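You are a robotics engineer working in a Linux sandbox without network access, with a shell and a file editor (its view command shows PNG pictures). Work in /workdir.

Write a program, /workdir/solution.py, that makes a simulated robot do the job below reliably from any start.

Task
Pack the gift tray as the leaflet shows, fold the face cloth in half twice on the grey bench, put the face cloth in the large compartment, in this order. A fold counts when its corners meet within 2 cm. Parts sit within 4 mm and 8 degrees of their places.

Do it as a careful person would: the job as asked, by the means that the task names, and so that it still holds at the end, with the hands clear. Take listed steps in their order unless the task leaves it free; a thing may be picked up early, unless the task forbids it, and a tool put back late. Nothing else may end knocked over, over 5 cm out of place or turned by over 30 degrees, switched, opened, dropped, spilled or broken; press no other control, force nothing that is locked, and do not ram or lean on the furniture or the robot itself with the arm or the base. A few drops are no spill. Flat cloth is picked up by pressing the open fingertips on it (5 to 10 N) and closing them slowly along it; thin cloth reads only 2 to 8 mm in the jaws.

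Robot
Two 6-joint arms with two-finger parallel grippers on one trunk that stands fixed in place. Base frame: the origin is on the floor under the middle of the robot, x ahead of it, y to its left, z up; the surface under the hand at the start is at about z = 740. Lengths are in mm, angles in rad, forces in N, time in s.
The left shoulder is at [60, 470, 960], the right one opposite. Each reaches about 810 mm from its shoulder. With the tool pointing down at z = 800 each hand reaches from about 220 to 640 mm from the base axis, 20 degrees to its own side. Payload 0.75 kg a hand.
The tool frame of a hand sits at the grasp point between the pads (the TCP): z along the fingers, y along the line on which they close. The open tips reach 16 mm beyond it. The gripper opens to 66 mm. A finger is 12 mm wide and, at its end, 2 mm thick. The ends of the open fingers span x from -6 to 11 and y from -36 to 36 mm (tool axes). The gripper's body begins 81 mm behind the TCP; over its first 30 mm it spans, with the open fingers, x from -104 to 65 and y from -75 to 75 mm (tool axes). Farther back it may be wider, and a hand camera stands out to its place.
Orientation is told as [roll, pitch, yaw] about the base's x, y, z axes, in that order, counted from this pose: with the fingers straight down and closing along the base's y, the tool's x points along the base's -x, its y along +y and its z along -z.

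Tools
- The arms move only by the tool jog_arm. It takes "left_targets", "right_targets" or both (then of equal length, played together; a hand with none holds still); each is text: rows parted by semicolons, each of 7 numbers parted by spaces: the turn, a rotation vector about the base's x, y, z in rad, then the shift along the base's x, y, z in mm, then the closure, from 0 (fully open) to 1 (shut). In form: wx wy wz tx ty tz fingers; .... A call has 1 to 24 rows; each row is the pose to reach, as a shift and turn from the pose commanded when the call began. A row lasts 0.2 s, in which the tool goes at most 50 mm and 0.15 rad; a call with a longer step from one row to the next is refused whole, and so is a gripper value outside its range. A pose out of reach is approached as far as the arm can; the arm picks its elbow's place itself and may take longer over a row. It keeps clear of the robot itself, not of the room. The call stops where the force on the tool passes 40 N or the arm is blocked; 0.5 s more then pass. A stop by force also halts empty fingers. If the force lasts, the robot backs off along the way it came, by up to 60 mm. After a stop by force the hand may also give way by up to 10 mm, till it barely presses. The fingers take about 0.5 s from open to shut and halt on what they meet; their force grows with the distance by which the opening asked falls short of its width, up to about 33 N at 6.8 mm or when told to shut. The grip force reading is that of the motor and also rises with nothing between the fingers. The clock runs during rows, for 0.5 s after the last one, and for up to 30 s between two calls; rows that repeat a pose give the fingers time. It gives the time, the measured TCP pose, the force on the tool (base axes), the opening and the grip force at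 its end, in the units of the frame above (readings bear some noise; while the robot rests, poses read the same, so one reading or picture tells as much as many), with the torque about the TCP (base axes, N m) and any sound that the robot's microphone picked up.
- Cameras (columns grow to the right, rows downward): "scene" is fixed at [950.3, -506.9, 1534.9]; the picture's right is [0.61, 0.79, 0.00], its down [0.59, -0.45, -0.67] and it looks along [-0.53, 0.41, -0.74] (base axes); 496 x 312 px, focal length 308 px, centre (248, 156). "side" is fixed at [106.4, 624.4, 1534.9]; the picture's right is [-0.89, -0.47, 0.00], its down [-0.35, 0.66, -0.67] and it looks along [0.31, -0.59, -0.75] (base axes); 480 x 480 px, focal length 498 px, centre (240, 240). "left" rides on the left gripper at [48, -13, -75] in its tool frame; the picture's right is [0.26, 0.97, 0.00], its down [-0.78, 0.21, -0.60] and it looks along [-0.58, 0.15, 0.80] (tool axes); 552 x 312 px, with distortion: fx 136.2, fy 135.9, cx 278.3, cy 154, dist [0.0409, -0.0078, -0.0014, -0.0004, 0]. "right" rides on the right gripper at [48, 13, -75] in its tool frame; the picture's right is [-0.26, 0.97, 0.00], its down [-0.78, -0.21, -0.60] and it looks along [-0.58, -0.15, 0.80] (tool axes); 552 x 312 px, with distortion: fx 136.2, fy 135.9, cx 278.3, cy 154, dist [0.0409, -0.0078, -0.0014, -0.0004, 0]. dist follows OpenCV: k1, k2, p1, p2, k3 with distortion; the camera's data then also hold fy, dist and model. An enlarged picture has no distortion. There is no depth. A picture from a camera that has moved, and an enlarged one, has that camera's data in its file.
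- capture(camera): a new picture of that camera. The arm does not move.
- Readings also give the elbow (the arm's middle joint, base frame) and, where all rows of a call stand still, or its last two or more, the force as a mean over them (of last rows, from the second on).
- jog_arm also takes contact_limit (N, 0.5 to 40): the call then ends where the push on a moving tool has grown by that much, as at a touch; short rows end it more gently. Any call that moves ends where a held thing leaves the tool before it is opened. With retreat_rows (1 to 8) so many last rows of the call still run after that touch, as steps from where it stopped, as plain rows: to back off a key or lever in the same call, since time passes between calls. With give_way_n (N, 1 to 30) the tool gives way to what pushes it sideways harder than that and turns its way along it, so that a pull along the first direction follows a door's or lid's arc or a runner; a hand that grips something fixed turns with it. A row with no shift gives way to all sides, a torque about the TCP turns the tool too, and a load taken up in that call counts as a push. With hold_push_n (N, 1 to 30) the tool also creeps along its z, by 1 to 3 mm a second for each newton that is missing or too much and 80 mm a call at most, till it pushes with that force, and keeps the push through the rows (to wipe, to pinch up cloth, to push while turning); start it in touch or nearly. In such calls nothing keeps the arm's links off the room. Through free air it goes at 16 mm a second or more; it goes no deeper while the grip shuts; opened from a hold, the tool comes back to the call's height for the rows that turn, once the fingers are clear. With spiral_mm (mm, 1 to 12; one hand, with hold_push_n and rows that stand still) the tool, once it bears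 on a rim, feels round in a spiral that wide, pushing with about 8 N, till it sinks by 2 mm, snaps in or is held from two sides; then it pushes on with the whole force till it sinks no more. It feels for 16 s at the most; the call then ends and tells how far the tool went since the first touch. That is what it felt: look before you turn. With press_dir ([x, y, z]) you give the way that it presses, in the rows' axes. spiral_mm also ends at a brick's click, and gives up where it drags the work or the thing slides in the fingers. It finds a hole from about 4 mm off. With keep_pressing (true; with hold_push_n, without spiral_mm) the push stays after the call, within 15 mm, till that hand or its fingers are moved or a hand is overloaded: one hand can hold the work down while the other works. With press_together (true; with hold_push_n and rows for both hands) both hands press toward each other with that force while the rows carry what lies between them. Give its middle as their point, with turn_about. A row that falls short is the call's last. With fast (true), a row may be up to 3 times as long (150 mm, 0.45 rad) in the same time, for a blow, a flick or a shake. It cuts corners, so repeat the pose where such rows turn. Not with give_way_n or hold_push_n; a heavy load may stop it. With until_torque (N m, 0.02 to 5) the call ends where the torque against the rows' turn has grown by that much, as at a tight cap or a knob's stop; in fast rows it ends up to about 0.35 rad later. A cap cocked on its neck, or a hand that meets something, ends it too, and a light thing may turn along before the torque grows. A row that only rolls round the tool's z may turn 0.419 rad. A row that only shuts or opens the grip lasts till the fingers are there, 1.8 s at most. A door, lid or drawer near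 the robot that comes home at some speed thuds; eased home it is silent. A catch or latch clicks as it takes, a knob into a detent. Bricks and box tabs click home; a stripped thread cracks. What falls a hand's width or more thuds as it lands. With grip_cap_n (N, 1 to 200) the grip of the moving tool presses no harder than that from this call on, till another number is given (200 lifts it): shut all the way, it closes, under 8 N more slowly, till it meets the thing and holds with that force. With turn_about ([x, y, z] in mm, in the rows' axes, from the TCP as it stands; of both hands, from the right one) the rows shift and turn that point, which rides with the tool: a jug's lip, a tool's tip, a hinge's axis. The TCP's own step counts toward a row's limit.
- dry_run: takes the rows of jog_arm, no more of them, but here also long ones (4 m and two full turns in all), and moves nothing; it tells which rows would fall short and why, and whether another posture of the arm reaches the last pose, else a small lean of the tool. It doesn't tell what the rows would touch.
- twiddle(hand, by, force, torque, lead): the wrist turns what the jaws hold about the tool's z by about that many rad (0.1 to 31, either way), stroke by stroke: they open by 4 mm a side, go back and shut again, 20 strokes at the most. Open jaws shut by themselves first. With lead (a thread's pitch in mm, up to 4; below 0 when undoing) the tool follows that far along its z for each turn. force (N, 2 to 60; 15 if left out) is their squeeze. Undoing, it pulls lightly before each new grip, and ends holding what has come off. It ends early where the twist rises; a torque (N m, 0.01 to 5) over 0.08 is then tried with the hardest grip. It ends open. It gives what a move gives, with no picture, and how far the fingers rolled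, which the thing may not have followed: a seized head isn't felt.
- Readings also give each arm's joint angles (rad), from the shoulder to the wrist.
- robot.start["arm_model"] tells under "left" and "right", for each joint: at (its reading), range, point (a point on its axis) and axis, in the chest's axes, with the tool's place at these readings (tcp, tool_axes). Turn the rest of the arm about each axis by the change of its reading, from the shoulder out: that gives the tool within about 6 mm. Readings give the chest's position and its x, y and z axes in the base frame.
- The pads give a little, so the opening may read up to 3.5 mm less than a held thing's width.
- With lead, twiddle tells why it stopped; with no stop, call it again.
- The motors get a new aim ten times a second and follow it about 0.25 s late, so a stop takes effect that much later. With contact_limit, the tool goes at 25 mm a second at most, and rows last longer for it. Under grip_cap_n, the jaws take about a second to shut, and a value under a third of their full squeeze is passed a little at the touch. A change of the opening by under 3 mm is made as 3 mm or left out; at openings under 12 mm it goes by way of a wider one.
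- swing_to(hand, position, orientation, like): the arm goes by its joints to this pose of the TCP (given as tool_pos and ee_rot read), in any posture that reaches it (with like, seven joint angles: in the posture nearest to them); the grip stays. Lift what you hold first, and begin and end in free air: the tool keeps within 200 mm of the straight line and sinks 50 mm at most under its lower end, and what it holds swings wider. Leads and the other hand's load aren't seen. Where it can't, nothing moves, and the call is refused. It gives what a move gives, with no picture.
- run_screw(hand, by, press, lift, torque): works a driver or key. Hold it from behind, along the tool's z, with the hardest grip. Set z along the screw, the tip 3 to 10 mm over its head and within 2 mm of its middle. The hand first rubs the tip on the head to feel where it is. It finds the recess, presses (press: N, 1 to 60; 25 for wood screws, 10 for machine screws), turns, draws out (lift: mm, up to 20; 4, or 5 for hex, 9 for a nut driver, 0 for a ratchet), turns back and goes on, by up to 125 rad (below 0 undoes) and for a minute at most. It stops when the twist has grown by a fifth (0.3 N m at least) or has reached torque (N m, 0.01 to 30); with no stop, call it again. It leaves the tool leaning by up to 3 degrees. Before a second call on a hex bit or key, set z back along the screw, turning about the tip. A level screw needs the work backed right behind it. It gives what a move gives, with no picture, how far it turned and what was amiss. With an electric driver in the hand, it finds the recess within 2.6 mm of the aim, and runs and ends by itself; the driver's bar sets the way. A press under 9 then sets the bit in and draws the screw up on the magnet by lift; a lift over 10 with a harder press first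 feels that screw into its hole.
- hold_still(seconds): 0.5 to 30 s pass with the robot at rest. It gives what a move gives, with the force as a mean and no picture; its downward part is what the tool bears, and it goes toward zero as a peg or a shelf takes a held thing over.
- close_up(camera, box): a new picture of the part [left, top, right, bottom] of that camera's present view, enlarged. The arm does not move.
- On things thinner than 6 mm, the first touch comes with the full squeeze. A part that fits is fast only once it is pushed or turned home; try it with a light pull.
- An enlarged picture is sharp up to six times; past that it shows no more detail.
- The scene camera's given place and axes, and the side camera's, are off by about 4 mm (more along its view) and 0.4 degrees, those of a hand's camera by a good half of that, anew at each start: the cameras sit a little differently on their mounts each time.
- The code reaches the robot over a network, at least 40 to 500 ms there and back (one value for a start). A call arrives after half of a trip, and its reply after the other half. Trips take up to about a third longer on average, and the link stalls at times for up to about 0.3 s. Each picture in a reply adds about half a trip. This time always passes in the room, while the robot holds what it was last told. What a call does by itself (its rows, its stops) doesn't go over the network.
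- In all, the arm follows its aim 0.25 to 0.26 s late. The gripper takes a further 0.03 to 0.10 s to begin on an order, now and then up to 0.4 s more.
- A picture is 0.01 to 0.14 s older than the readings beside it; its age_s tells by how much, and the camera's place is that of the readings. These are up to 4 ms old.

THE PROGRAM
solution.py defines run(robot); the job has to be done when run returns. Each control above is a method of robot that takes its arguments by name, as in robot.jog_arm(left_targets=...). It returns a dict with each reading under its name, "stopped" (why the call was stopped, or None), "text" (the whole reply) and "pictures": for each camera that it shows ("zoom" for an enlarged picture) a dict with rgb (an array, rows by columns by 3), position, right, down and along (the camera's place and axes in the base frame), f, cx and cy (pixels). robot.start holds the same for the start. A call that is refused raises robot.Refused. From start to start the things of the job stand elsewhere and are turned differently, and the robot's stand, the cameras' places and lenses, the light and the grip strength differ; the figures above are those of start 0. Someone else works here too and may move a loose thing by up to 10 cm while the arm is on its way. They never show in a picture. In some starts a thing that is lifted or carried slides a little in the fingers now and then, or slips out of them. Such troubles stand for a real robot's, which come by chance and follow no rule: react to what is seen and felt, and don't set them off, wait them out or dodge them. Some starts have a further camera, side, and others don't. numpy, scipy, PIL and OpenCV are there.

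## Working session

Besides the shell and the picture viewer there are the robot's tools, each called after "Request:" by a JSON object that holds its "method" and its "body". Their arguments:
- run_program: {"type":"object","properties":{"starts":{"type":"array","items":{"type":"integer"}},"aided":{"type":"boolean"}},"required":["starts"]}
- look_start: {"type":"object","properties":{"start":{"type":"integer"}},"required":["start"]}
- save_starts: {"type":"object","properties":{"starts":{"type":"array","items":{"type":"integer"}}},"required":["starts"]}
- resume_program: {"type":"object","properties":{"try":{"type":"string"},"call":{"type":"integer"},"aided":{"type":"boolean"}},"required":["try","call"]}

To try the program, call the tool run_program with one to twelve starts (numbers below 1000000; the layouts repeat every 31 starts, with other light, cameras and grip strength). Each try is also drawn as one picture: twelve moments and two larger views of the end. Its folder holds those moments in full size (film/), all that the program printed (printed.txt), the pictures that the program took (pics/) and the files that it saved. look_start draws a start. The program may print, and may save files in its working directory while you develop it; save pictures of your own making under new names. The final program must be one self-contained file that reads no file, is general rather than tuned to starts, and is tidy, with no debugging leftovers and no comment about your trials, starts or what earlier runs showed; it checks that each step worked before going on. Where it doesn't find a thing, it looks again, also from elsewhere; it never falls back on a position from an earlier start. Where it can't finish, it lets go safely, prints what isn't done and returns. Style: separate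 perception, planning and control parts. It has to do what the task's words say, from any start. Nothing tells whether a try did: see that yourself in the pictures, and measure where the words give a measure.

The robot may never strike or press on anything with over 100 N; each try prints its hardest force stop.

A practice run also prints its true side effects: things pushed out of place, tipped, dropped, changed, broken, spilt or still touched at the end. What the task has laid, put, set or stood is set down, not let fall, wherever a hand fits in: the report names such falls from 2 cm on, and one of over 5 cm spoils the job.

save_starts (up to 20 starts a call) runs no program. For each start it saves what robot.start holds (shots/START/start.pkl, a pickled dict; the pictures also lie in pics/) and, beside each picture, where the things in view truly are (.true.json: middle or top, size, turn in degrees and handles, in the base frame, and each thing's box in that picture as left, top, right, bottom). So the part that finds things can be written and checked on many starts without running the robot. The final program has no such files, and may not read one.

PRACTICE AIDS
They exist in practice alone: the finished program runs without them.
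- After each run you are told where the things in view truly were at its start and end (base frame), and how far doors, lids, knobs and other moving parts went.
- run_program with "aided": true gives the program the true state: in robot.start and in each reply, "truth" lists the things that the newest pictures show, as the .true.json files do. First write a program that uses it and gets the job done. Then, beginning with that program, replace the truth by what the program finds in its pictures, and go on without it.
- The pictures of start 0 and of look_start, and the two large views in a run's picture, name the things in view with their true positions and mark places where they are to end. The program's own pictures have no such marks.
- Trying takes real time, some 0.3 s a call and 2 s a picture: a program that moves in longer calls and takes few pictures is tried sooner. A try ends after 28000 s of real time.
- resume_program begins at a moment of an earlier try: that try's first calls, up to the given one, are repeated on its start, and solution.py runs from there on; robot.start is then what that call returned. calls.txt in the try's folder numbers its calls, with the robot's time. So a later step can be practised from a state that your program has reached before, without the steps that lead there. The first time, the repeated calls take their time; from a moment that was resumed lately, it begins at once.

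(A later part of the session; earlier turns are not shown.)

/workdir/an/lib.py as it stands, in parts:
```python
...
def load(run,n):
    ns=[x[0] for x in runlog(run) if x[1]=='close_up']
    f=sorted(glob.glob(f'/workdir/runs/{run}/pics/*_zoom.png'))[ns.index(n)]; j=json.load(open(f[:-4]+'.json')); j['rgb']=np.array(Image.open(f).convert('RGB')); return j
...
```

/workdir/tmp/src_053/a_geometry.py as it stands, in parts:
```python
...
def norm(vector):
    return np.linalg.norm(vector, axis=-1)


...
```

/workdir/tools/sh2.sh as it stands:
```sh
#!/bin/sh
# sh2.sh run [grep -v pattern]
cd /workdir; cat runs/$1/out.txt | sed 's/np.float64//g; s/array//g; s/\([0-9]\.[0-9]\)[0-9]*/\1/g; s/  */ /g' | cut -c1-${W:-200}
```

Request:
{"method": "run_program", "body": {"starts": [40,47,49,50,51,61,32,34,35,36,38,42], "aided": true}}

```text
start 40: the program ran to its end; ended at 265 s after 131 calls; force stops 0; side effects: none; picture: runs/054_start40/film.png
truly, at the start (base frame, mm): soap dish middle [407.0, 22.0, 749.0], turned -84.0 degrees; slatted rack middle [389.0, 317.0, 751.0], turned -159.0 degrees; guest soap middle [448.0, 138.0, 751.0], turned 48.0 degrees; tea light middle [479.0, 419.0, 752.0], turned -105.0 degrees; tea light middle [522.0, 243.0, 752.0], turned 82.0 degrees; face cloth middle [490.0, -44.0, 761.0], its own corners [[516.0, 13.0, 743.0], [415.0, -31.0, 743.0], [496.0, -185.0, 743.0], [597.0, 5.0, 744.0]], 37% lying open; grey bench top [682.0, -52.0, 740.0], turned -90.0 degrees; large compartment top [527.0, -352.0, 744.0], turned -90.0 degrees; gift tray middle [477.0, -352.0, 754.0], turned -90.0 degrees
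truly, at the end (base frame, mm): soap dish middle [599.0, 3.0, 749.0], turned -68.0 degrees; slatted rack middle [389.0, 317.0, 751.0], turned -159.0 degrees; guest soap middle [448.0, 138.0, 751.0], turned 48.0 degrees; tea light middle [479.0, 419.0, 752.0], turned -105.0 degrees; tea light middle [522.0, 243.0, 752.0], turned 82.0 degrees; face cloth middle [677.0, -58.0, 762.0], its own corners [[630.0, 45.0, 743.0], [579.0, -70.0, 743.0], [575.0, -117.0, 743.0], [716.0, -13.0, 743.0]], 31% lying open; grey bench top [682.0, -52.0, 740.0], turned -90.0 degrees; large compartment top [527.0, -352.0, 744.0], turned -90.0 degrees; gift tray middle [477.0, -352.0, 754.0], turned -90.0 degrees

start 47: the program ran to its end; ended at 564 s after 389 calls; force stops 0; side effects: none; picture: runs/054_start47/film.png
truly, at the start (base frame, mm): soap dish middle [515.0, 110.0, 749.0], turned -140.0 degrees; slatted rack middle [444.0, 419.0, 751.0], turned -107.0 degrees; guest soap middle [424.0, 260.0, 751.0], turned -41.0 degrees; tea light middle [318.0, 69.0, 752.0], turned -60.0 degrees; tea light middle [341.0, 145.0, 752.0], turned 164.0 degrees; face cloth middle [519.0, -56.0, 761.0], its own corners [[530.0, 21.0, 747.0], [461.0, -53.0, 743.0], [518.0, -198.0, 743.0], [595.0, 15.0, 744.0]], 35% lying open; grey bench top [632.0, -52.0, 740.0], turned -90.0 degrees; large compartment top [477.0, -352.0, 744.0], turned -90.0 degrees; gift tray middle [427.0, -352.0, 754.0], turned -90.0 degrees
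truly, at the end (base frame, mm): soap dish middle [333.0, -353.0, 753.0], turned -90.0 degrees; slatted rack middle [333.0, -353.0, 759.0], turned 90.0 degrees; guest soap middle [333.0, -354.0, 782.0], turned -90.0 degrees; tea light middle [333.0, -273.0, 756.0], turned -31.0 degrees; tea light middle [332.0, -433.0, 756.0], turned 133.0 degrees; face cloth middle [475.0, -351.0, 757.0], its own corners [[547.0, -282.0, 748.0], [543.0, -307.0, 767.0], [542.0, -293.0, 760.0], [544.0, -282.0, 756.0]], 27% lying open; grey bench top [632.0, -52.0, 740.0], turned -90.0 degrees; large compartment top [477.0, -352.0, 744.0], turned -90.0 degrees; gift tray middle [427.0, -352.0, 754.0], turned -90.0 degrees

start 49: the program ran to its end; ended at 691 s after 453 calls; force stops 1, the hardest at 44 N; side effects: none; picture: runs/054_start49/film.png
truly, at the start (base frame, mm): soap dish middle [323.0, 127.0, 749.0], turned -18.0 degrees; slatted rack middle [437.0, 370.0, 751.0], turned -61.0 degrees; guest soap middle [455.0, 173.0, 751.0], turned -90.0 degrees; tea light middle [292.0, 402.0, 752.0], turned -151.0 degrees; tea light middle [441.0, 271.0, 752.0], turned 175.0 degrees; face cloth middle [419.0, -99.0, 760.0], its own corners [[464.0, -39.0, 743.0], [363.0, -73.0, 743.0], [353.0, -234.0, 743.0], [523.0, -68.0, 743.0]], 37% lying open; grey bench top [632.0, -102.0, 740.0], turned -90.0 degrees; large compartment top [477.0, -402.0, 744.0], turned -90.0 degrees
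truly, at the end (base frame, mm): soap dish middle [331.0, -403.0, 753.0], turned -90.0 degrees; slatted rack middle [332.0, -404.0, 759.0], turned -91.0 degrees; guest soap middle [330.0, -404.0, 782.0], turned -91.0 degrees; tea light middle [331.0, -322.0, 756.0], turned 151.0 degrees; tea light middle [330.0, -482.0, 756.0], turned -34.0 degrees; face cloth middle [475.0, -400.0, 757.0], its own corners [[546.0, -326.0, 748.0], [543.0, -359.0, 773.0], [534.0, -341.0, 761.0], [544.0, -333.0, 760.0]], 27% lying open; grey bench top [632.0, -102.0, 740.0], turned -90.0 degrees; large compartment top [475.0, -403.0, 744.0], turned -90.0 degrees; gift tray middle [425.0, -403.0, 754.0], turned -90.0 degrees

start 50: the program ran to its end; ended at 519 s after 390 calls; force stops 0; side effects: none; picture: runs/054_start50/film.png
truly, at the start (base frame, mm): soap dish middle [316.0, 34.0, 749.0], turned -151.0 degrees; slatted rack middle [325.0, 321.0, 751.0], turned -46.0 degrees; guest soap middle [489.0, 91.0, 751.0], turned -90.0 degrees; tea light middle [367.0, 130.0, 752.0], turned -31.0 degrees; tea light middle [471.0, 227.0, 752.0], turned -129.0 degrees; face cloth middle [503.0, -129.0, 761.0], its own corners [[527.0, -54.0, 744.0], [449.0, -121.0, 743.0], [481.0, -269.0, 743.0], [602.0, -74.0, 745.0]], 34% lying open; grey bench top [632.0, -102.0, 740.0], turned -90.0 degrees; large compartment top [477.0, -402.0, 744.0], turned -90.0 degrees; gift tray middle [427.0, -402.0, 754.0], turned -90.0 degrees
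truly, at the end (base frame, mm): soap dish middle [334.0, -402.0, 753.0], turned -90.0 degrees; slatted rack middle [333.0, -403.0, 759.0], turned -91.0 degrees; guest soap middle [332.0, -402.0, 782.0], turned -90.0 degrees; tea light middle [333.0, -483.0, 756.0], turned 117.0 degrees; tea light middle [333.0, -323.0, 756.0], turned -158.0 degrees; face cloth middle [474.0, -401.0, 757.0], its own corners [[541.0, -335.0, 748.0], [542.0, -348.0, 768.0], [538.0, -333.0, 761.0], [536.0, -333.0, 755.0]], 26% lying open; grey bench top [632.0, -102.0, 740.0], turned -90.0 degrees; large compartment top [477.0, -402.0, 744.0], turned -90.0 degrees; gift tray middle [427.0, -402.0, 754.0], turned -90.0 degrees

start 51: the program ran to its end; ended at 608 s after 416 calls; force stops 0; side effects: none; picture: runs/054_start51/film.png
truly, at the start (base frame, mm): soap dish middle [435.0, 368.0, 749.0], turned -65.0 degrees; slatted rack middle [316.0, 386.0, 751.0], turned 32.0 degrees; guest soap middle [438.0, 120.0, 751.0], turned -105.0 degrees; tea light middle [308.0, 168.0, 752.0], turned 154.0 degrees; tea light middle [447.0, 236.0, 752.0], turned 174.0 degrees; face cloth middle [401.0, -76.0, 761.0], its own corners [[419.0, -1.0, 747.0], [347.0, -74.0, 743.0], [394.0, -218.0, 743.0], [488.0, -10.0, 745.0]], 33% lying open; grey bench top [632.0, -102.0, 740.0], turned -90.0 degrees; large compartment top [477.0, -402.0, 744.0], turned -90.0 degrees; gift tray middle [427.0, -402.0, 754.0], turned -90.0 degrees
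truly, at the end (base frame, mm): soap dish middle [333.0, -405.0, 753.0], turned -90.0 degrees; slatted rack middle [333.0, -405.0, 759.0], turned -90.0 degrees; guest soap middle [334.0, -406.0, 782.0], turned -90.0 degrees; tea light middle [335.0, -484.0, 756.0], turned -26.0 degrees; tea light middle [334.0, -325.0, 756.0], turned 144.0 degrees; face cloth middle [473.0, -401.0, 757.0], its own corners [[540.0, -333.0, 748.0], [548.0, -357.0, 772.0], [533.0, -334.0, 763.0], [538.0, -334.0, 757.0]], 26% lying open; grey bench top [632.0, -102.0, 740.0], turned -90.0 degrees; large compartment top [478.0, -403.0, 744.0], turned -90.0 degrees; gift tray middle [428.0, -403.0, 754.0], turned -90.0 degrees

start 61: the program ran to its end; ended at 613 s after 421 calls; force stops 0; side effects: none; picture: runs/054_start61/film.png
truly, at the start (base frame, mm): soap dish middle [367.0, 389.0, 749.0], turned -85.0 degrees; slatted rack middle [408.0, 211.0, 751.0], turned 93.0 degrees; guest soap middle [325.0, 74.0, 751.0], turned 112.0 degrees; tea light middle [513.0, 113.0, 752.0], turned -150.0 degrees; tea light middle [562.0, 316.0, 752.0], turned -9.0 degrees; face cloth middle [537.0, -23.0, 762.0], its own corners [[566.0, 43.0, 745.0], [483.0, -14.0, 743.0], [516.0, -162.0, 743.0], [630.0, 30.0, 744.0]], 33% lying open; grey bench top [682.0, -52.0, 740.0], turned -90.0 degrees; large compartment top [527.0, -352.0, 744.0], turned -90.0 degrees; gift tray middle [477.0, -352.0, 754.0], turned -90.0 degrees
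truly, at the end (base frame, mm): soap dish middle [380.0, -352.0, 753.0], turned 90.0 degrees; slatted rack middle [381.0, -352.0, 759.0], turned -90.0 degrees; guest soap middle [379.0, -355.0, 782.0], turned 90.0 degrees; tea light middle [380.0, -433.0, 756.0], turned -179.0 degrees; tea light middle [380.0, -273.0, 756.0], turned -69.0 degrees; face cloth middle [520.0, -346.0, 757.0], its own corners [[594.0, -281.0, 748.0], [597.0, -293.0, 764.0], [581.0, -278.0, 758.0], [584.0, -292.0, 753.0]], 27% lying open; grey bench top [682.0, -52.0, 740.0], turned -90.0 degrees; large compartment top [524.0, -353.0, 744.0], turned -90.0 degrees; gift tray middle [474.0, -353.0, 754.0], turned -90.0 degrees

start 32: the program ran to its end; ended at 656 s after 406 calls; force stops 0; side effects: none; picture: runs/054_start32/film.png
truly, at the start (base frame, mm): soap dish middle [349.0, 65.0, 749.0], turned -109.0 degrees; slatted rack middle [299.0, 367.0, 751.0], turned 72.0 degrees; guest soap middle [381.0, 183.0, 751.0], turned 92.0 degrees; tea light middle [555.0, 147.0, 752.0], turned 179.0 degrees; tea light middle [391.0, 319.0, 752.0], turned 161.0 degrees; face cloth middle [504.0, -153.0, 761.0], its own corners [[531.0, -80.0, 746.0], [451.0, -139.0, 743.0], [477.0, -294.0, 743.0], [597.0, -98.0, 745.0]], 35% lying open; grey bench top [632.0, -152.0, 740.0], turned -90.0 degrees; large compartment top [477.0, -452.0, 744.0], turned -90.0 degrees; gift tray middle [427.0, -452.0, 754.0], turned -90.0 degrees
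truly, at the end (base frame, mm): soap dish middle [333.0, -453.0, 753.0], turned -91.0 degrees; slatted rack middle [333.0, -454.0, 759.0], turned -91.0 degrees; guest soap middle [333.0, -456.0, 782.0], turned 90.0 degrees; tea light middle [332.0, -374.0, 756.0], turned 118.0 degrees; tea light middle [332.0, -532.0, 756.0], turned 131.0 degrees; face cloth middle [477.0, -454.0, 757.0], its own corners [[550.0, -390.0, 748.0], [541.0, -406.0, 770.0], [542.0, -388.0, 761.0], [548.0, -389.0, 755.0]], 26% lying open; grey bench top [632.0, -152.0, 740.0], turned -90.0 degrees; large compartment top [476.0, -453.0, 744.0], turned -90.0 degrees; gift tray middle [426.0, -453.0, 754.0], turned -90.0 degrees

start 34: the program ran to its end; ended at 1085 s after 647 calls; force stops 7, the hardest at 59 N; side effects: none; picture: runs/054_start34/film.png
truly, at the start (base frame, mm): soap dish middle [610.0, 412.0, 749.0], turned 108.0 degrees; slatted rack middle [307.0, 568.0, 751.0], turned 120.0 degrees; guest soap middle [357.0, 379.0, 751.0], turned 60.0 degrees; tea light middle [526.0, 274.0, 752.0], turned 15.0 degrees; tea light middle [358.0, 228.0, 752.0], turned -143.0 degrees; face cloth middle [471.0, 20.0, 760.0], its own corners [[496.0, 93.0, 747.0], [416.0, 32.0, 743.0], [442.0, -121.0, 743.0], [564.0, 77.0, 745.0]], 34% lying open; grey bench top [632.0, 48.0, 740.0], turned -90.0 degrees; large compartment top [477.0, -252.0, 744.0], turned -90.0 degrees; gift tray middle [427.0, -252.0, 754.0], turned -90.0 degrees
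truly, at the end (base frame, mm): soap dish middle [333.0, -254.0, 753.0], turned 90.0 degrees; slatted rack middle [335.0, -256.0, 759.0], turned 90.0 degrees; guest soap middle [339.0, -257.0, 782.0], turned -90.0 degrees; tea light middle [332.0, -173.0, 756.0], turned -45.0 degrees; tea light middle [332.0, -333.0, 756.0], turned -175.0 degrees; face cloth middle [475.0, -247.0, 757.0], its own corners [[540.0, -180.0, 748.0], [544.0, -185.0, 768.0], [533.0, -171.0, 760.0], [537.0, -182.0, 753.0]], 27% lying open; grey bench top [632.0, 48.0, 740.0], turned -90.0 degrees; large compartment top [476.0, -252.0, 744.0], turned -90.0 degrees; gift tray middle [426.0, -252.0, 754.0], turned -90.0 degrees

start 35: the program ran to its end; ended at 602 s after 431 calls; force stops 0; side effects: none; picture: runs/054_start35/film.png
truly, at the start (base frame, mm): soap dish middle [391.0, 278.0, 749.0], turned -69.0 degrees; slatted rack middle [366.0, 428.0, 751.0], turned 73.0 degrees; guest soap middle [474.0, 166.0, 751.0], turned -1.0 degrees; tea light middle [379.0, 128.0, 752.0], turned -151.0 degrees; tea light middle [475.0, 435.0, 752.0], turned -123.0 degrees; face cloth middle [416.0, -56.0, 762.0], its own corners [[454.0, 12.0, 744.0], [368.0, -36.0, 743.0], [375.0, -193.0, 743.0], [519.0, -22.0, 744.0]], 33% lying open; grey bench top [632.0, -52.0, 740.0], turned -90.0 degrees; large compartment top [477.0, -352.0, 744.0], turned -90.0 degrees; gift tray middle [427.0, -352.0, 754.0], turned -90.0 degrees; gift leaflet middle [737.0, 68.0, 873.0], turned -73.0 degrees
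truly, at the end (base frame, mm): soap dish middle [333.0, -356.0, 753.0], turned -90.0 degrees; slatted rack middle [333.0, -357.0, 759.0], turned -90.0 degrees; guest soap middle [331.0, -356.0, 782.0], turned -89.0 degrees; tea light middle [334.0, -436.0, 756.0], turned 179.0 degrees; tea light middle [332.0, -275.0, 756.0], turned 176.0 degrees; face cloth middle [474.0, -355.0, 757.0], its own corners [[541.0, -288.0, 748.0], [543.0, -303.0, 767.0], [539.0, -289.0, 760.0], [538.0, -287.0, 754.0]], 26% lying open; grey bench top [632.0, -52.0, 740.0], turned -90.0 degrees; large compartment top [476.0, -354.0, 744.0], turned -90.0 degrees; gift tray middle [426.0, -354.0, 754.0], turned -90.0 degrees

start 36: the program ran to its end; ended at 533 s after 396 calls; force stops 1, the hardest at 40 N; side effects: none; picture: runs/054_start36/film.png
truly, at the start (base frame, mm): soap dish middle [408.0, 93.0, 749.0], turned 11.0 degrees; slatted rack middle [353.0, 273.0, 751.0], turned 177.0 degrees; guest soap middle [544.0, 110.0, 751.0], turned -179.0 degrees; tea light middle [293.0, 75.0, 752.0], turned -124.0 degrees; tea light middle [478.0, 345.0, 752.0], turned 126.0 degrees; face cloth middle [427.0, -80.0, 761.0], its own corners [[446.0, -6.0, 745.0], [372.0, -73.0, 743.0], [415.0, -223.0, 743.0], [520.0, -17.0, 744.0]], 35% lying open; grey bench top [632.0, -52.0, 740.0], turned -90.0 degrees; large compartment top [477.0, -352.0, 744.0], turned -90.0 degrees; gift tray middle [427.0, -352.0, 754.0], turned -90.0 degrees
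truly, at the end (base frame, mm): soap dish middle [334.0, -353.0, 753.0], turned -90.0 degrees; slatted rack middle [334.0, -352.0, 759.0], turned 89.0 degrees; guest soap middle [333.0, -353.0, 782.0], turned 89.0 degrees; tea light middle [333.0, -432.0, 756.0], turned -94.0 degrees; tea light middle [333.0, -273.0, 756.0], turned 93.0 degrees; face cloth middle [474.0, -351.0, 757.0], its own corners [[540.0, -281.0, 748.0], [544.0, -303.0, 769.0], [541.0, -291.0, 759.0], [536.0, -280.0, 756.0]], 26% lying open; grey bench top [632.0, -52.0, 740.0], turned -90.0 degrees; large compartment top [477.0, -352.0, 744.0], turned -90.0 degrees; gift tray middle [427.0, -352.0, 754.0], turned -90.0 degrees

start 38: the program ran to its end; ended at 826 s after 590 calls; force stops 0; side effects: none; picture: runs/054_start38/film.png
truly, at the start (base frame, mm): soap dish middle [301.0, 182.0, 749.0], turned -129.0 degrees; slatted rack middle [510.0, 252.0, 751.0], turned -116.0 degrees; guest soap middle [309.0, 349.0, 751.0], turned 35.0 degrees; tea light middle [376.0, 482.0, 752.0], turned 18.0 degrees; tea light middle [411.0, 281.0, 752.0], turned -50.0 degrees; face cloth middle [445.0, 32.0, 761.0], its own corners [[448.0, 115.0, 746.0], [391.0, 28.0, 743.0], [464.0, -109.0, 743.0], [519.0, 110.0, 745.0]], 34% lying open; grey bench top [632.0, -2.0, 740.0], turned -90.0 degrees; large compartment top [477.0, -302.0, 744.0], turned -90.0 degrees; gift leaflet middle [763.0, 128.0, 873.0], turned -100.0 degrees; gift tray middle [427.0, -302.0, 754.0], turned -90.0 degrees
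truly, at the end (base frame, mm): soap dish middle [330.0, -302.0, 753.0], turned -90.0 degrees; slatted rack middle [330.0, -303.0, 759.0], turned -90.0 degrees; guest soap middle [331.0, -301.0, 782.0], turned -90.0 degrees; tea light middle [331.0, -223.0, 756.0], turned -34.0 degrees; tea light middle [331.0, -382.0, 756.0], turned -82.0 degrees; face cloth middle [472.0, -304.0, 757.0], its own corners [[540.0, -237.0, 748.0], [548.0, -255.0, 766.0], [537.0, -240.0, 762.0], [536.0, -238.0, 756.0]], 26% lying open; grey bench top [632.0, -2.0, 740.0], turned -90.0 degrees; large compartment top [475.0, -302.0, 744.0], turned -90.0 degrees; gift tray middle [425.0, -302.0, 754.0], turned -90.0 degrees

start 42: the program ran to its end; ended at 706 s after 483 calls; force stops 0; side effects: none; picture: runs/054_start42/film.png
truly, at the start (base frame, mm): soap dish middle [661.0, 160.0, 749.0], turned 180.0 degrees; slatted rack middle [433.0, 351.0, 751.0], turned -54.0 degrees; guest soap middle [534.0, 427.0, 751.0], turned 79.0 degrees; tea light middle [524.0, 232.0, 752.0], turned 161.0 degrees; tea light middle [543.0, 169.0, 752.0], turned -166.0 degrees; face cloth middle [566.0, -45.0, 762.0], its own corners [[570.0, 34.0, 743.0], [516.0, -53.0, 743.0], [584.0, -185.0, 743.0], [647.0, 34.0, 745.0]], 33% lying open; grey bench top [682.0, -52.0, 740.0], turned -90.0 degrees; large compartment top [527.0, -352.0, 744.0], turned -90.0 degrees
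truly, at the end (base frame, mm): soap dish middle [381.0, -354.0, 753.0], turned 91.0 degrees; slatted rack middle [381.0, -357.0, 759.0], turned -90.0 degrees; guest soap middle [381.0, -357.0, 782.0], turned -89.0 degrees; tea light middle [382.0, -435.0, 756.0], turned 133.0 degrees; tea light middle [381.0, -273.0, 756.0], turned 164.0 degrees; face cloth middle [524.0, -355.0, 757.0], its own corners [[593.0, -290.0, 747.0], [594.0, -302.0, 767.0], [587.0, -287.0, 761.0], [589.0, -289.0, 756.0]], 26% lying open; grey bench top [682.0, -52.0, 740.0], turned -90.0 degrees; large compartment top [526.0, -353.0, 744.0], turned -90.0 degrees; gift tray middle [476.0, -354.0, 754.0], turned -90.0 degrees
```

```bash
cd /workdir; for s in 47 49 51 36; do echo == $s; W=170 tools/sh2.sh 054_start$s | sed -n '/^HEM/,$p' | grep -v "^ fit\|^CHECK\|^hover\|^under\|^down\|^ pose\|^seated\|^stow\|^ box" | sed 's/| [lr] \[ *\(29[0-9]\|30[0-9]\)[^|]*//g' | head -36; done
```

```text
== 47
HEM n316 t442 [[373, 122, 743], [332, 37, 743], [434, -82, 767], [489, 131, 758]] 0.3 793.0 | l [491.3 126.1 745.3] o3.4 Fz9 | r [428.6 -79.4 758.1] o3.4 Fz-4
spread n318 t445 [[399, 87, 749], [324, 19, 749], [433, -139, 879], [426, 46, 875]] 0.3 879.0 | l [427.6 39.7 861.1] o3.0 Fz-5 | r [ 427.9 -138.5 866.7] o3.4 Fz-5
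spread n319 t448 [[504, 96, 805], [499, -169, 814], [501, -143, 1064], [480, 79, 1066]] 0.2 1066.0 | l [ 482.7 72.9 1052.7] o3.0 Fz-7 | r [ 497.9 -143.1 1052.3] o3.4 Fz-7
spread n320 t452 [[424, 95, 744], [421, -180, 744], [291, -154, 877], [271, 66, 879]] 0.6 879.0 | l [275.6 59.6 864.5] o3.0 Fz3 | r [ 286.8 -152.7 864.5] o3.4 Fz2
spread n321 t453 [[424, 95, 744], [421, -180, 744], [348, -161, 837], [338, 63, 839]] 0.5 839.0 | l [343.6 57.5 823.8] o3.0 Fz2 | r [ 345.1 -159.6 824.7] o3.4 Fz2
 near right [ 414.8 -186. ] [(([ 427.6, -182.8 ]), (91.3), (0.3))]
 near left [414.8 86. ] [(([435.2, 95.4]), (-177.2), (7.8))]
spread n324 t456 [[427, 95, 743], [421, -180, 744], [359, -142, 832], [361, 78, 835]] 0.5 835.0 | l [364.9 71.1 821.1] o3.0 Fz1 | r [ 355.3 -140.8 819.2] o3.4 Fz1
spread n325 t458 [[428, 95, 743], [421, -180, 744], [403, -142, 795], [404, 75, 796]] 0.5 796.0 | l [405.9 68.6 782.4] o3.0 Fz1 | r [ 398.3 -140.9 783.9] o3.4 Fz1
 near right [ 427.6 -182.8 ] [(([ 426.9, -182.5]), (90.5), (0.4))]
 near left [435.2 95.4] [(([437.5, 94.4]), (-180.4), (0.0))]
spread n328 t460 [[437, 90, 744], [421, -180, 744], [416, -141, 766], [421, 72, 771]] 0.5 771.0 | l [422.9 66.8 757.6] o3.0 Fz2 | r [ 410.9 -140.7 755.9] o3.4 Fz3
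open n329 t461 [[438, 91, 744], [421, -180, 744], [415, -150, 771], [431, 85, 766]] 0.5 771.0 | l [423.5 65.8 757.5] o29.6 Fz2 | r [ 411. -140.3 755.9] o29.6 Fz2
free n330 t463 [[438, 91, 744], [421, -181, 744], [417, -168, 765], [434, 91, 753]] 0.5 765.0 | l [422.5 68.6 821.5] o29.6 Fz-4 | r [ 410.3 -143.3 819.7] o29.6 Fz-6
STATE1 n335 t473 [[438, 91, 744], [421, -181, 744], [417, -168, 765], [434, 91, 753]] 0.5 765.0 | r [375.8 -37.8 989.2] o65.7 Fz-7
 first [ 356.3 -183.2] 85.8
 first [ 356.3 -183.4] 85.8
pinched n346 t489 [[437, 89, 744], [411, -187, 746], [410, -181, 763], [433, 88, 753]] 0.5 763.0 | r [ 359.9 -164.6 745.1] o4.6 Fz7
arc n347 t493 [[437, 88, 744], [421, -34, 857], [422, -11, 863], [434, 87, 753]] 0.3 874.0 | r [368.9 -29.4 853.6] o4.2 Fz-1
 last [376.3 89.7]
arc n349 t496 [438, 88, 744] rel [[-4, -1, 9], [-12, -6, 26], [-16, -20, 28]] 0.2 790.0 SPREAD 26 | r [375.1 59.1 763.7] o4.2 Fz3
open n350 t498 [438, 88, 744] rel [[-4, 0, 7], [-9, -2, 13], [-11, -18, 19]] 0.2 777.0 SPREAD 21 | r [376. 72.2 768.7] o30.0 Fz1
free n351 t500 [438, 88, 744] rel [[-4, 0, 7], [-9, -2, 13], [-11, -18, 19]] 0.2 777.0 SPREAD 21 | r [374.6 70.9 822.3] o30.0 Fz-2
STATE2 n356 t510 [438, 88, 744] rel [[-4, 0, 7], [-9, -2, 13], [-11, -18, 19]] 0.2 777.0 SPREAD 21 | r [331.6 -4. 980.8] o66.1 Fz-6
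STOP 361 stopped in row 5 (right hand): the held thing left the tool; the commanded pose is now the measured one
scooped n362 t520 [438, 94, 744] rel [[-4, -1, 7], [-9, -3, 13], [-11, -18, 19]] 0.2 779.0 SPREAD 21 | r [377.1 -10. 752.9] o8.7 Fz2
free n368 t539 [547, -282, 748] rel [[-3, 0, 8], [-5, -11, 12], [-4, -25, 19]] 0.2 779.0 SPREAD 25 | r [ 479.2 -411.7 858.6] o31.5 Fz-
STATE2 n372 t544 [547, -282, 748] rel [[-3, 0, 8], [-5, -11, 12], [-4, -25, 19]] 0.2 779.0 SPREAD 25 | r [ 467.7 -353.7 989.9] o65.7 F
ALL DONE
END n389 t564 [547, -282, 748] rel [[-3, 0, 8], [-5, -11, 12], [-4, -25, 19]] 0.2 779.0 SPREAD 25 
real 732 sim 564
== 49
HEM n377 t556 [[399, 93, 743], [323, 23, 743], [431, -87, 767], [520, 64, 758]] 0.4 792.0 | l [518.7 60.2 743. ] o5.1 Fz10 | r [424.2 -88.3 760. ] o2.9 Fz-2
spread n379 t559 [[399, 79, 743], [309, -1, 745], [430, -134, 880], [430, 49, 882]] 0.3 882.0 | l [427.7 39.8 867.7] o4.2 Fz-2 | r [ 424. -137.7 870.8] o2.9 Fz-4
spread n380 t562 [[463, 99, 808], [464, -164, 830], [493, -135, 1061], [470, 81, 1063]] 0.2 1063.0 | l [ 469.5 72.3 1048.7] o4.2 Fz-7 | r [ 487.7 -140.6 1050.6] o2.9 Fz-4
spread n381 t565 [[388, 95, 743], [356, -166, 743], [286, -154, 871], [271, 67, 879]] 0.5 879.0 | l [270.4 57.2 864.1] o4.2 Fz3 | r [ 280.5 -156.2 861. ] o2.9 Fz3
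spread n382 t567 [[388, 95, 743], [356, -166, 743], [346, -154, 835], [336, 70, 838]] 0.4 838.0 | l [336.8 60.7 823.6] o4.2 Fz1 | r [ 340.7 -156.3 824. ] o2.9 Fz1
 near right [ 408.2 -186. ] [(([ 370.9, -183.5 ]), (82.0), (4.7))]
 near left [408.2 86. ] [(([399. , 89.2]), (-179.0), (0.1))]
spread n385 t571 [[398, 92, 743], [368, -182, 743], [307, -137, 831], [329, 82, 834]] 0.5 834.0 | l [327.7 73.1 818.7] o4.2 Fz2 
spread n386 t573 [[398, 92, 743], [368, -182, 743], [349, -143, 794], [370, 75, 798]] 0.5 798.0 | l [367.8 66.7 783.4] o4.2 Fz1 | r [ 343.1 -143.8 784.1] o2.9 Fz1
 near right [ 370.9 -183.5 ] [(([ 370.5, -185.4]), (82.7), (0.3))]
 near left [399. 89.2] [(([408.6, 86.4]), (173.9), (0.2))]
spread n389 t575 [[407, 88, 744], [368, -182, 743], [366, -143, 765], [393, 67, 772]] 0.5 772.0 | l [389. 59.4 758.2] o4.2 Fz2 | r [ 358.7 -143.5 757.2] o2.9 Fz2
open n390 t577 [[407, 88, 744], [368, -181, 743], [370, -153, 767], [402, 75, 763]] 0.5 769.0 | l [390. 59.8 757.4] o30.1 Fz2 | r [ 359.5 -143.7 756.8] o30.1 Fz2
free n391 t579 [[407, 88, 744], [368, -181, 743], [359, -175, 754], [403, 77, 756]] 0.5 760.0 | l [390.2 62.6 822.9] o30.1 Fz-4 | r [ 358.1 -147.6 822.3] o30.1 Fz-6
STATE1 n396 t590 [[407, 88, 744], [368, -181, 743], [359, -175, 754], [403, 77, 756]] 0.5 760.0 | r [334.7 -42.9 989.4] o65.9 Fz-3
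 first [ 296.6 -178.5] 79.9
 first [ 296.6 -178.3] 79.9
STOP 407 stopped in row 4 (right hand): the force on the tool passed its limit at 44 N (the readings are from after the stop); the commanded pose is now the measured one
pinched n408 t609 [[404, 75, 744], [357, -198, 743], [345, -197, 751], [400, 64, 756]] 0.5 763.0 
arc n409 t613 [[404, 74, 744], [351, -85, 828], [374, -33, 859], [401, 63, 756]] 0.3 870.0 | r [320.2 -38. 848.5] o6.4 Fz-1
 last [342.1 77.8]
arc n411 t616 [405, 74, 744] rel [[-4, -11, 13], [-18, -10, 23], [-14, -26, 29]] 0.2 798.0 SPREAD 30 | r [334.8 48.4 765.4] o6.4 Fz2
open n413 t619 [407, 73, 744] rel [[-3, -10, 10], [-15, -8, 15], [-12, -25, 25]] 0.2 783.0 SPREAD 28 | r [340.7 58.7 768.5] o30.4 Fz1
free n414 t621 [407, 73, 744] rel [[-3, -10, 10], [-15, -8, 15], [-12, -25, 25]] 0.2 783.0 SPREAD 28 | r [337.5 53.5 818.1] o30.4 Fz-3
STATE2 n419 t633 [407, 73, 744] rel [[-3, -10, 10], [-15, -8, 15], [-12, -25, 25]] 0.2 783.0 SPREAD 28 
scooped n426 t645 [407, 85, 744] rel [[-3, -11, 10], [-14, -10, 15], [-10, -29, 25]] 0.2 781.0 SPREAD 31 | r [332.3 -20.7 753.6] o8.3 Fz7
free n432 t662 [546, -326, 748] rel [[-2, -7, 12], [-12, -15, 13], [-3, -33, 25]] 0.2 785.0 SPREAD 33 | r [ 473.2 -464.2 858.5] o32.3 Fz-5
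STATE2 n436 t666 [546, -326, 748] rel [[-2, -7, 12], [-12, -15, 13], [-3, -33, 25]] 0.2 785.0 SPREAD 33 | r [ 463.9 -411.4 992.5] o65.9 Fz-4
ALL DONE
END n453 t691 [546, -326, 748] rel [[-2, -7, 12], [-12, -15, 13], [-3, -33, 25]] 0.2 785.0 SPREAD 33
real 834 sim 691
== 51
HEM n343 t487 [[374, 118, 743], [324, 30, 743], [407, -89, 769], [501, 78, 762]] 0.4 797.0 | l [494.7 76.8 744.7] o5.8 Fz11 | r [394.9 -84.8 760.7] o2.9 Fz-3
spread n345 t490 [[388, 101, 743], [316, 13, 743], [433, -141, 879], [428, 45, 880]] 0.3 880.0 | l [424.1 40. 863.6] o3.0 Fz-1 | r [ 422.3 -140. 867.3] o2.9 Fz-4
spread n346 t493 [[503, 105, 811], [500, -164, 814], [498, -139, 1063], [476, 76, 1068]] 0.2 1068.0 | l [ 471.3 71.7 1051.8] o3.0 Fz-7 | r [ 488.7 -140.6 1049.7] o2.9 Fz-
spread n347 t496 [[422, 98, 744], [430, -178, 743], [290, -155, 876], [271, 66, 882]] 0.6 882.0 | l [268.4 59.5 865. ] o3.0 Fz2 | r [ 280.8 -154.1 863.6] o2.9 Fz3
spread n348 t498 [[422, 98, 744], [430, -178, 743], [345, -160, 837], [339, 64, 841]] 0.5 841.0 | l [337. 58.2 822.8] o3.0 Fz1 | r [ 336.4 -159.2 824.1] o2.9 Fz1
 near right [ 407.3 -186. ] [(([ 428.3, -180.5]), (92.5), (0.3))]
 near left [407.3 86. ] [(([424.7, 98.6]), (-176.1), (0.0))]
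spread n351 t501 [[422, 98, 744], [430, -178, 743], [364, -142, 832], [358, 78, 837]] 0.5 837.0 | l [356.7 71.4 820.3] o3.0 Fz2 | r [ 354.7 -141.4 818.9] o2.9 Fz2
spread n352 t503 [[423, 98, 744], [430, -178, 743], [408, -140, 796], [401, 76, 801]] 0.5 801.0 | l [397.3 69.8 784.5] o3.0 Fz1 | r [ 396.8 -138.9 784.1] o2.9 Fz1
 near right [ 428.3 -180.5] [(([ 427.3, -180.9]), (92.1), (0.3))]
 near left [424.7 98.6] [(([423.9, 99. ]), (-176.0), (0.1))]
spread n355 t505 [[425, 93, 744], [430, -178, 743], [422, -140, 768], [415, 75, 772]] 0.5 772.0 | l [408.7 69.2 755.6] o3.0 Fz2 | r [ 410. -139.1 756.8] o2.9 Fz2
open n356 t507 [[426, 94, 744], [429, -177, 743], [415, -150, 771], [422, 85, 765]] 0.5 771.0 | l [409.2 69.2 755.8] o29.8 Fz2 | r [ 410.3 -138.7 757.1] o30.6 Fz2
free n357 t509 [[426, 95, 744], [430, -177, 743], [420, -170, 757], [423, 90, 757]] 0.5 760.0 | l [409.1 71.1 820.3] o29.8 Fz-4 | r [ 410.2 -141.9 820.6] o30.6 Fz-6
STATE1 n362 t519 [[426, 95, 744], [430, -177, 743], [420, -170, 757], [423, 90, 757]] 0.5 760.0 | r [369. -33.3 990.1] o65.9 Fz-7
 first [ 352.2 -184.6] 89.3
 first [ 352.2 -184.6] 89.3
STOP 371 stopped in row 4 (right hand): the held thing left the tool; the commanded pose is now the measured one
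pinched n372 t532 [[424, 86, 744], [424, -191, 743], [418, -187, 750], [422, 82, 757]] 0.5 763.0 | r [ 354. -175.2 744.7] o7.4 Fz5
arc n373 t536 [[425, 83, 744], [416, -16, 843], [405, 2, 849], [423, 79, 757]] 0.3 870.0 | r [352.3 -38.2 849.2] o4.3 Fz-1
 last [355.0 81.3]
arc n375 t539 [427, 84, 744] rel [[-2, -4, 12], [-9, -3, 21], [-6, -19, 27]] 0.2 798.0 SPREAD 20 | r [356.3 56.5 766.7] o4.3 Fz3
open n377 t542 [426, 84, 744] rel [[-2, -3, 9], [-8, -1, 15], [-2, -20, 25]] 0.2 788.0 SPREAD 20 | r [357. 63.3 768.6] o30.2 Fz1
free n378 t544 [426, 84, 744] rel [[-2, -3, 8], [-8, -1, 15], [-2, -20, 26]] 0.2 784.0 SPREAD 20 | r [356.4 65.5 839.7] o30.2 Fz0
STATE2 n383 t555 [426, 84, 744] rel [[-2, -3, 8], [-8, -1, 15], [-2, -20, 26]] 0.2 784.0 SPREAD 20 | r [318.4 -11.9 977.3] o65.9 Fz-4
scooped n389 t566 [425, 89, 744] rel [[-1, -3, 8], [-8, -1, 14], [-1, -20, 25]] 0.2 783.0 SPREAD 20 | r [367.1 -17.8 756.4] o11.8 Fz6
free n395 t582 [540, -333, 748] rel [[-2, -1, 9], [-7, -1, 15], [8, -24, 24]] 0.2 784.0 SPREAD 27 | r [ 472.2 -461.3 856. ] o32.0 Fz-5
STATE2 n399 t586 [540, -333, 748] rel [[-2, -1, 9], [-7, -1, 15], [8, -24, 24]] 0.2 784.0 SPREAD 27 | r [ 458.3 -404.6 988.6] o65.9 Fz
ALL DONE
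END n416 t608 [540, -333, 748] rel [[-2, -1, 9], [-7, -1, 15], [8, -24, 24]] 0.2 784.0 SPREAD 27 
real 717 sim 608
== 36
HEM n324 t422 [[379, 109, 745], [347, 22, 747], [457, -82, 767], [486, 88, 759]] 0.3 793.0 | l [485.6 90.1 744.9] o3.2 Fz11 | r [445.5 -75.3 758.5] o2.8 Fz-3
spread n326 t425 [[381, 51, 751], [337, -29, 747], [438, -142, 881], [426, 41, 875]] 0.3 884.0 | l [426.6 40.2 861.5] o2.8 Fz-3 | r [ 427.6 -137.4 869.4] o2.8 Fz-2
spread n327 t428 [[446, 71, 796], [443, -187, 829], [501, -149, 1063], [477, 72, 1066]] 0.1 1066.0 | l [ 479. 73. 1053.6] o2.8 Fz-8 | r [ 491.7 -142.7 1050.3] o2.8 Fz-6
spread n328 t432 [[421, 70, 744], [411, -205, 743], [298, -156, 876], [270, 61, 877]] 0.5 877.0 | l [272.6 57.9 863.6] o2.8 Fz2 | r [ 288.9 -154.2 863.7] o2.8 Fz4
spread n329 t433 [[421, 70, 744], [411, -205, 743], [349, -161, 838], [338, 62, 838]] 0.5 838.0 | l [341.4 59.9 824.8] o2.8 Fz1 | r [ 340.9 -158.4 826.1] o2.8 Fz3
 near right [ 412.5 -186. ] [(([ 412.5, -203. ]), (89.9), (0.2))]
 near left [412.5 86. ] [(([424.5, 72.3]), (-179.4), (0.1))]
spread n332 t436 [[421, 70, 744], [411, -205, 743], [351, -164, 831], [352, 52, 833]] 0.5 833.0 | l [354.6 49.8 819.5] o2.8 Fz2 | r [ 342.2 -161.1 818.6] o2.8 Fz3
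spread n333 t438 [[421, 70, 744], [411, -205, 743], [393, -166, 795], [394, 49, 797]] 0.5 797.0 | l [394.8 47.3 782.7] o2.8 Fz2 | r [ 382.9 -162.6 784.1] o2.8 Fz1
 near right [ 412.5 -203. ] [(([ 411.7, -202.1]), (88.8), (0.3))]
 near left [424.5 72.3] [(([423.5, 72.3]), (-180.0), (0.1))]
spread n336 t439 [[426, 69, 744], [411, -205, 743], [407, -165, 766], [408, 48, 771]] 0.5 772.0 | l [408.4 46.3 757.4] o2.8 Fz2 | r [ 395.8 -160.7 757. ] o2.8 Fz2
open n337 t441 [[426, 69, 744], [411, -205, 743], [419, -169, 765], [418, 57, 770]] 0.5 770.0 | l [409.5 44.8 758.1] o30.4 Fz2 | r [ 396.2 -161.4 755.9] o29.8 Fz2
free n338 t443 [[426, 69, 744], [411, -205, 743], [416, -185, 751], [421, 66, 759]] 0.5 763.0 | l [408.8 48.6 818.4] o30.4 Fz-4 | r [ 395. -162.6 821.1] o29.8 Fz-6
STATE1 n343 t453 [[426, 69, 744], [411, -205, 743], [416, -185, 751], [421, 66, 759]] 0.5 763.0 | r [361.4 -57.8 990.2] o65.8 Fz-4
 first [ 343.8 -204.9] 87.5
 first [ 343.8 -204.6] 87.5
STOP 352 stopped in row 1 (right hand): the force on the tool passed its limit at 40 N (the readings are from after the stop); the commanded pose is now the measured one
pinched n353 t462 [[425, 69, 744], [410, -209, 743], [416, -190, 751], [420, 66, 759]] 0.5 762.0 | r [ 345.2 -194. 745.1] o5.8 Fz4
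arc n354 t466 [[426, 66, 744], [413, -73, 852], [420, -36, 848], [421, 63, 759]] 0.3 869.0 | r [348.9 -53.8 850.8] o4.0 Fz-1
 last [355.5 68.7]
arc n356 t469 [426, 66, 744] rel [[-5, -3, 15], [-1, -9, 18], [-9, -20, 35]] 0.2 792.0 SPREAD 22 | r [354.4 42.8 763.7] o4.0 Fz3
open n357 t471 [426, 66, 744] rel [[-4, -2, 7], [0, -7, 11], [-6, -14, 22]] 0.2 786.0 SPREAD 15 | r [354. 55.8 770.5] o29.6 Fz1
free n358 t473 [426, 66, 744] rel [[-4, -2, 7], [0, -7, 11], [-5, -14, 22]] 0.2 783.0 SPREAD 15 | r [351.1 54. 823.4] o29.6 Fz-1
STATE2 n363 t484 [426, 66, 744] rel [[-4, -2, 7], [0, -7, 11], [-5, -14, 22]] 0.2 783.0 SPREAD 15 | r [320.7 -16.8 981.4] o63.6 Fz-4
scooped n369 t493 [424, 74, 744] rel [[-4, -1, 7], [0, -7, 11], [-3, -17, 22]] 0.2 783.0 SPREAD 17 | r [358.1 -27.1 752.3] o9.2 Fz4
free n375 t507 [540, -281, 748] rel [[-4, 1, 8], [1, -10, 11], [4, -22, 21]] 0.2 783.0 SPREAD 24 | r [ 480.3 -405. 857.9] o31.6 Fz-5
STATE2 n379 t512 [540, -281, 748] rel [[-4, 1, 8], [1, -10, 11], [4, -22, 21]] 0.2 783.0 SPREAD 24 | r [ 466.2 -346.6 991.2] o66.0 Fz-3
ALL DONE
END n396 t533 [540, -281, 748] rel [[-4, 1, 8], [1, -10, 11], [4, -22, 21]] 0.2 783.0 SPREAD 24
real 651 sim 533
```

```bash
cd /workdir && cat > an/tab.py <<'EOF'
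import sys,glob,re,pickle,numpy as np
np.set_printoptions(linewidth=200)
def states(run):
    log=pickle.load(open(run+'/log.pkl','rb')); T={}; last=None
    for n,name,k,r in log:
        c=[x for x in r.get('truth') or [] if x['name']=='face cloth']
        if c: last=np.array(c[0]['own_corners'])
        T[n]=(last,r)
    ev=[]
    for l in open(run+'/out.txt'):
        m=re.match(r'(\w+) +n(\d+) t',l)
        if m: ev.append((m.group(1),int(m.group(2)),l))
    return T,ev
def fmt(v): return '%3d,%3d'%tuple(np.round(v[:2]))
for pat in sys.argv[1:]:
  for run in sorted(glob.glob('/workdir/runs/'+pat)):
    try: T,ev=states(run)
    except Exception as e: continue
    tags=[e[0] for e in ev]
    if 'arc' not in tags: continue
    i=tags.index('arc'); s1=max(k for k in range(i) if tags[k]=='STATE1'); p=max(k for k in range(i) if tags[k]=='pinched')
    C=T[ev[s1][1]][0]
    # order: a=lower left, b=lower right, c=upper right, d=upper left
    L=np.argsort(C[:,1]); r=L[:2][np.argsort(C[L[:2],2])]; l=L[2:][np.argsort(C[L[2:],2])]; a,d,b,c=l[0],l[1],r[0],r[1]
    P=T[ev[p][1]][0]
    op=lambda k: float(re.findall(r'o([\d.]+) Fz',ev[k][2])[-1])
    txt='%-12s f1 L %s R %s | pin dy %3d %3d %3d off %3d o%4.1f %4.1f'%(run[-11:],fmt(C[d]-C[a]),fmt(C[c]-C[b]),P[a,1]-C[a,1],P[b,1]-C[b,1],P[c,1]-C[c,1],P[c,1]-P[b,1],op(p),op(i))
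    for k in [k for k in range(i,len(tags)) if tags[k]=='STATE2'][:2]:
        E=T[ev[k][1]][0]; txt+=' | %s %s %s S%2.0f'%(fmt(E[d]-E[a]),fmt(E[c]-E[a]),fmt(E[b]-E[a]),np.linalg.norm(E[:,None,:2]-E[:,:2],axis=2).max())
    print(txt)
EOF
python3 an/tab.py '03*' '04*' '05*'
```

```text
Traceback (most recent call last):
  File "/workdir/an/tab.py", line 21, in <module>
    i=tags.index('arc'); s1=max(k for k in range(i) if tags[k]=='STATE1'); p=max(k for k in range(i) if tags[k]=='pinched')
                                                                             ~~~^^^^^^^^^^^^^^^^^^^^^^^^^^^^^^^^^^^^^^^^^^^
ValueError: max() iterable argument is empty
```

```bash
cd /workdir && sed -i "s/    i=tags.index('arc'); s1=/    i=tags.index('arc')\n    if 'STATE1' not in tags[:i] or 'pinched' not in tags[:i]: continue\n    s1=/" an/tab.py && python3 an/tab.py '03*' '04*' '05*'
```

```text
041_start14  f1 L  -2,  1 R   6,  2 | pin dy -15 -17 -16 off   3 o29.9 29.9 |  -1,  1  -1, 33  -4, 25 S33 |  -3,  8  -3, 37  -2, 24 S37
042_start14  f1 L  -3,  1 R   9,  4 | pin dy   0  -4  -5 off   3 o 5.1  4.2 |  -1,  2   1,  9  -9, -6 S18 |  -2,  2  -1,  3  -3,-14 S17
043_start14  f1 L  -2,  1 R   6,  3 | pin dy -16 -16 -17 off   2 o29.8 29.8
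044_start14  f1 L  -3,  1 R   5,  2 | pin dy -17 -16 -16 off   2 o29.8 29.8 |  -3,  0 -10,  4 -12,-13 S18 |  -2,  0 -10,  2  -4,-20 S23
045_start14  f1 L  -4,  1 R   8,  4 | pin dy -12 -14 -14 off   4 o 6.8  4.4 |  -3,  2   5, 15   6, -7 S22 |  -1,  0   5,  9  11,-13 S23
046_start14  f1 L  -7, 10 R  15, 14 | pin dy -10  -8  -9 off  13 o 7.1  6.8 |  -6, 10  14,  6   0,  4 S20 |  -7, 10  12,  8   3, -1 S19
047_start14  f1 L  -2, -2 R   5,  7 | pin dy  -6  -6  -9 off   4 o10.4 10.4 |  -1,  0   4, 18   2,  5 S19 |  -1,  2   1, 16   3,  1 S16
048_start14  f1 L  -5,  2 R   8, 10 | pin dy  -8 -10 -13 off   7 o10.9 10.9 |  -3,  3   6,  7   2, -2 S10 |  -3,  2   5,  6   5, -8 S14
052_start10  f1 L  -5,  1 R   9,  7 | pin dy  -8 -11 -12 off   6 o 6.9  6.9 |  -5,  1  -2,  4 -10, -7 S14 |  -5,  2  -3,  3  -5,-13 S16
052_start12  f1 L  -3,  5 R   2, 10 | pin dy  -6  -8  -9 off   9 o 7.6  6.8 |  -2,  5   7,  9  -6,  3 S14 |  -2,  8   7,  9  -1, -3 S14
052_start13  f1 L  -7,  5 R   9,  9 | pin dy -10 -13 -13 off   9 o 6.5  6.5 |  -7,  5   2, 10  -4,  4 S10 |  -7,  4   2,  7   0, -6 S13
052_start16  f1 L  -3,  7 R   1, 15 | pin dy  -5  -6  -7 off  14 o 7.3  6.6 |  -3,  7  -8, 14   3,-13 S29 |  -3,  6  -6,  8   6,-16 S27
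052_start17  f1 L  -7, -9 R  -5, 17 | pin dy  -6  -9 -16 off  10 o 7.7  7.0 |  -5, -8 -11, -1  -7,-13 S15 |  -6, -2 -13, -1  -3,-15 S17
052_start19  f1 L  -2,  7 R  -5, 11 | pin dy  -6  -8  -6 off  13 o 8.4  7.0 |  -2,  6  -7,  9   2,-17 S28 |  -2,  5  -7,  5   4,-20 S27
052_start20  f1 L   8, -4 R  13,  8 | pin dy -10 -12 -16 off   4 o 6.8  4.6 |  11, -3  14,  6 -10, -6 S27 |   7, -6   8,  5  -9,-12 S24
052_start25  f1 L  -1, -4 R   5, 14 | pin dy -10 -12 -17 off   9 o 7.6  7.3 |  -1, -2   3, 19  -1, 11 S21 |   0,  1   1, 16   1,  3 S16
052_start30  f1 L  -4,  8 R  -2, 17 | pin dy  -8  -8 -12 off  13 o 8.0  7.0 |  -3,  7  -7, 15 -24, -1 S24 |  -3,  3  -5,  8 -21,-11 S25
054_start32  f1 L  -1, -1 R   0,  7 | pin dy  -9 -12 -16 off   3 o 6.4  4.4 |  -1, -1  -8,  1  -9,-15 S17 |  -2,  1  -8,  2  -9,-16 S18
054_start34  f1 L  -4, -3 R  -2,  7 | pin dy  -8 -10 -10 off   7 o 8.3  7.8 |  -4, -3  -4, 12   1,  0 S15 |  -3, -2  -7,  9   4, -5 S18
054_start35  f1 L  -4, -1 R  -1,  8 | pin dy  -6 -10  -4 off  14 o 6.8  6.5 |  -3,  0   1, -1  -2,-11 S11 |  -3,  1  -2, -1   2,-15 S17
054_start36  f1 L  -5, -3 R   5, 20 | pin dy   0  -4  -5 off  19 o 5.8  4.0 |  -4, -2   0, -7  -5,-14 S15 |  -4,  1   1,-10   4,-22 S24
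054_start38  f1 L  -5, -4 R  -4,  8 | pin dy  -6 -10  -4 off  14 o10.2 10.2 |  -4, -3  -2, -4   4,-16 S16 |  -4, -1  -3, -3   8,-18 S21
054_start42  f1 L  -5, -1 R  -1,  7 | pin dy -10 -14 -12 off   9 o 7.6  7.0 |  -4,  0  -5,  5  -1, -6 S12 |  -4,  1  -6,  3   1,-12 S17
054_start47  f1 L  -4,  0 R  -4, 13 | pin dy  -2  -6 -13 off   6 o 4.6  4.2 |  -4,  0  -9, -2 -11,-18 S21 |  -3,  0  -5,-11  -4,-25 S25
054_start49  f1 L  -4,-11 R  -9,  6 | pin dy -13 -17 -22 off   1 o 8.0  6.4 |  -3,-10 -15, -8 -12,-25 S28 |  -2, -7 -12,-15  -3,-33 S33
054_start50  f1 L  -6,  0 R   0,  5 | pin dy  -4  -9  -9 off   5 o 9.0  8.7 |  -5,  1  -2,  5  -3, -7 S12 |  -5,  2  -3,  2   1,-13 S16
054_start51  f1 L  -3, -5 R -10,  7 | pin dy  -9 -14 -17 off   4 o 7.4  4.3 |  -2, -3  -8, -1  -2,-20 S20 |  -2, -1  -7, -1   8,-24 S27
054_start61  f1 L -11,-15 R  -5,  8 | pin dy  -9 -11  -5 off  14 o 9.7  9.3 |  -9,-14 -11,  3   1, -9 S17 | -10,-11 -13,  3   3,-12 S22
```

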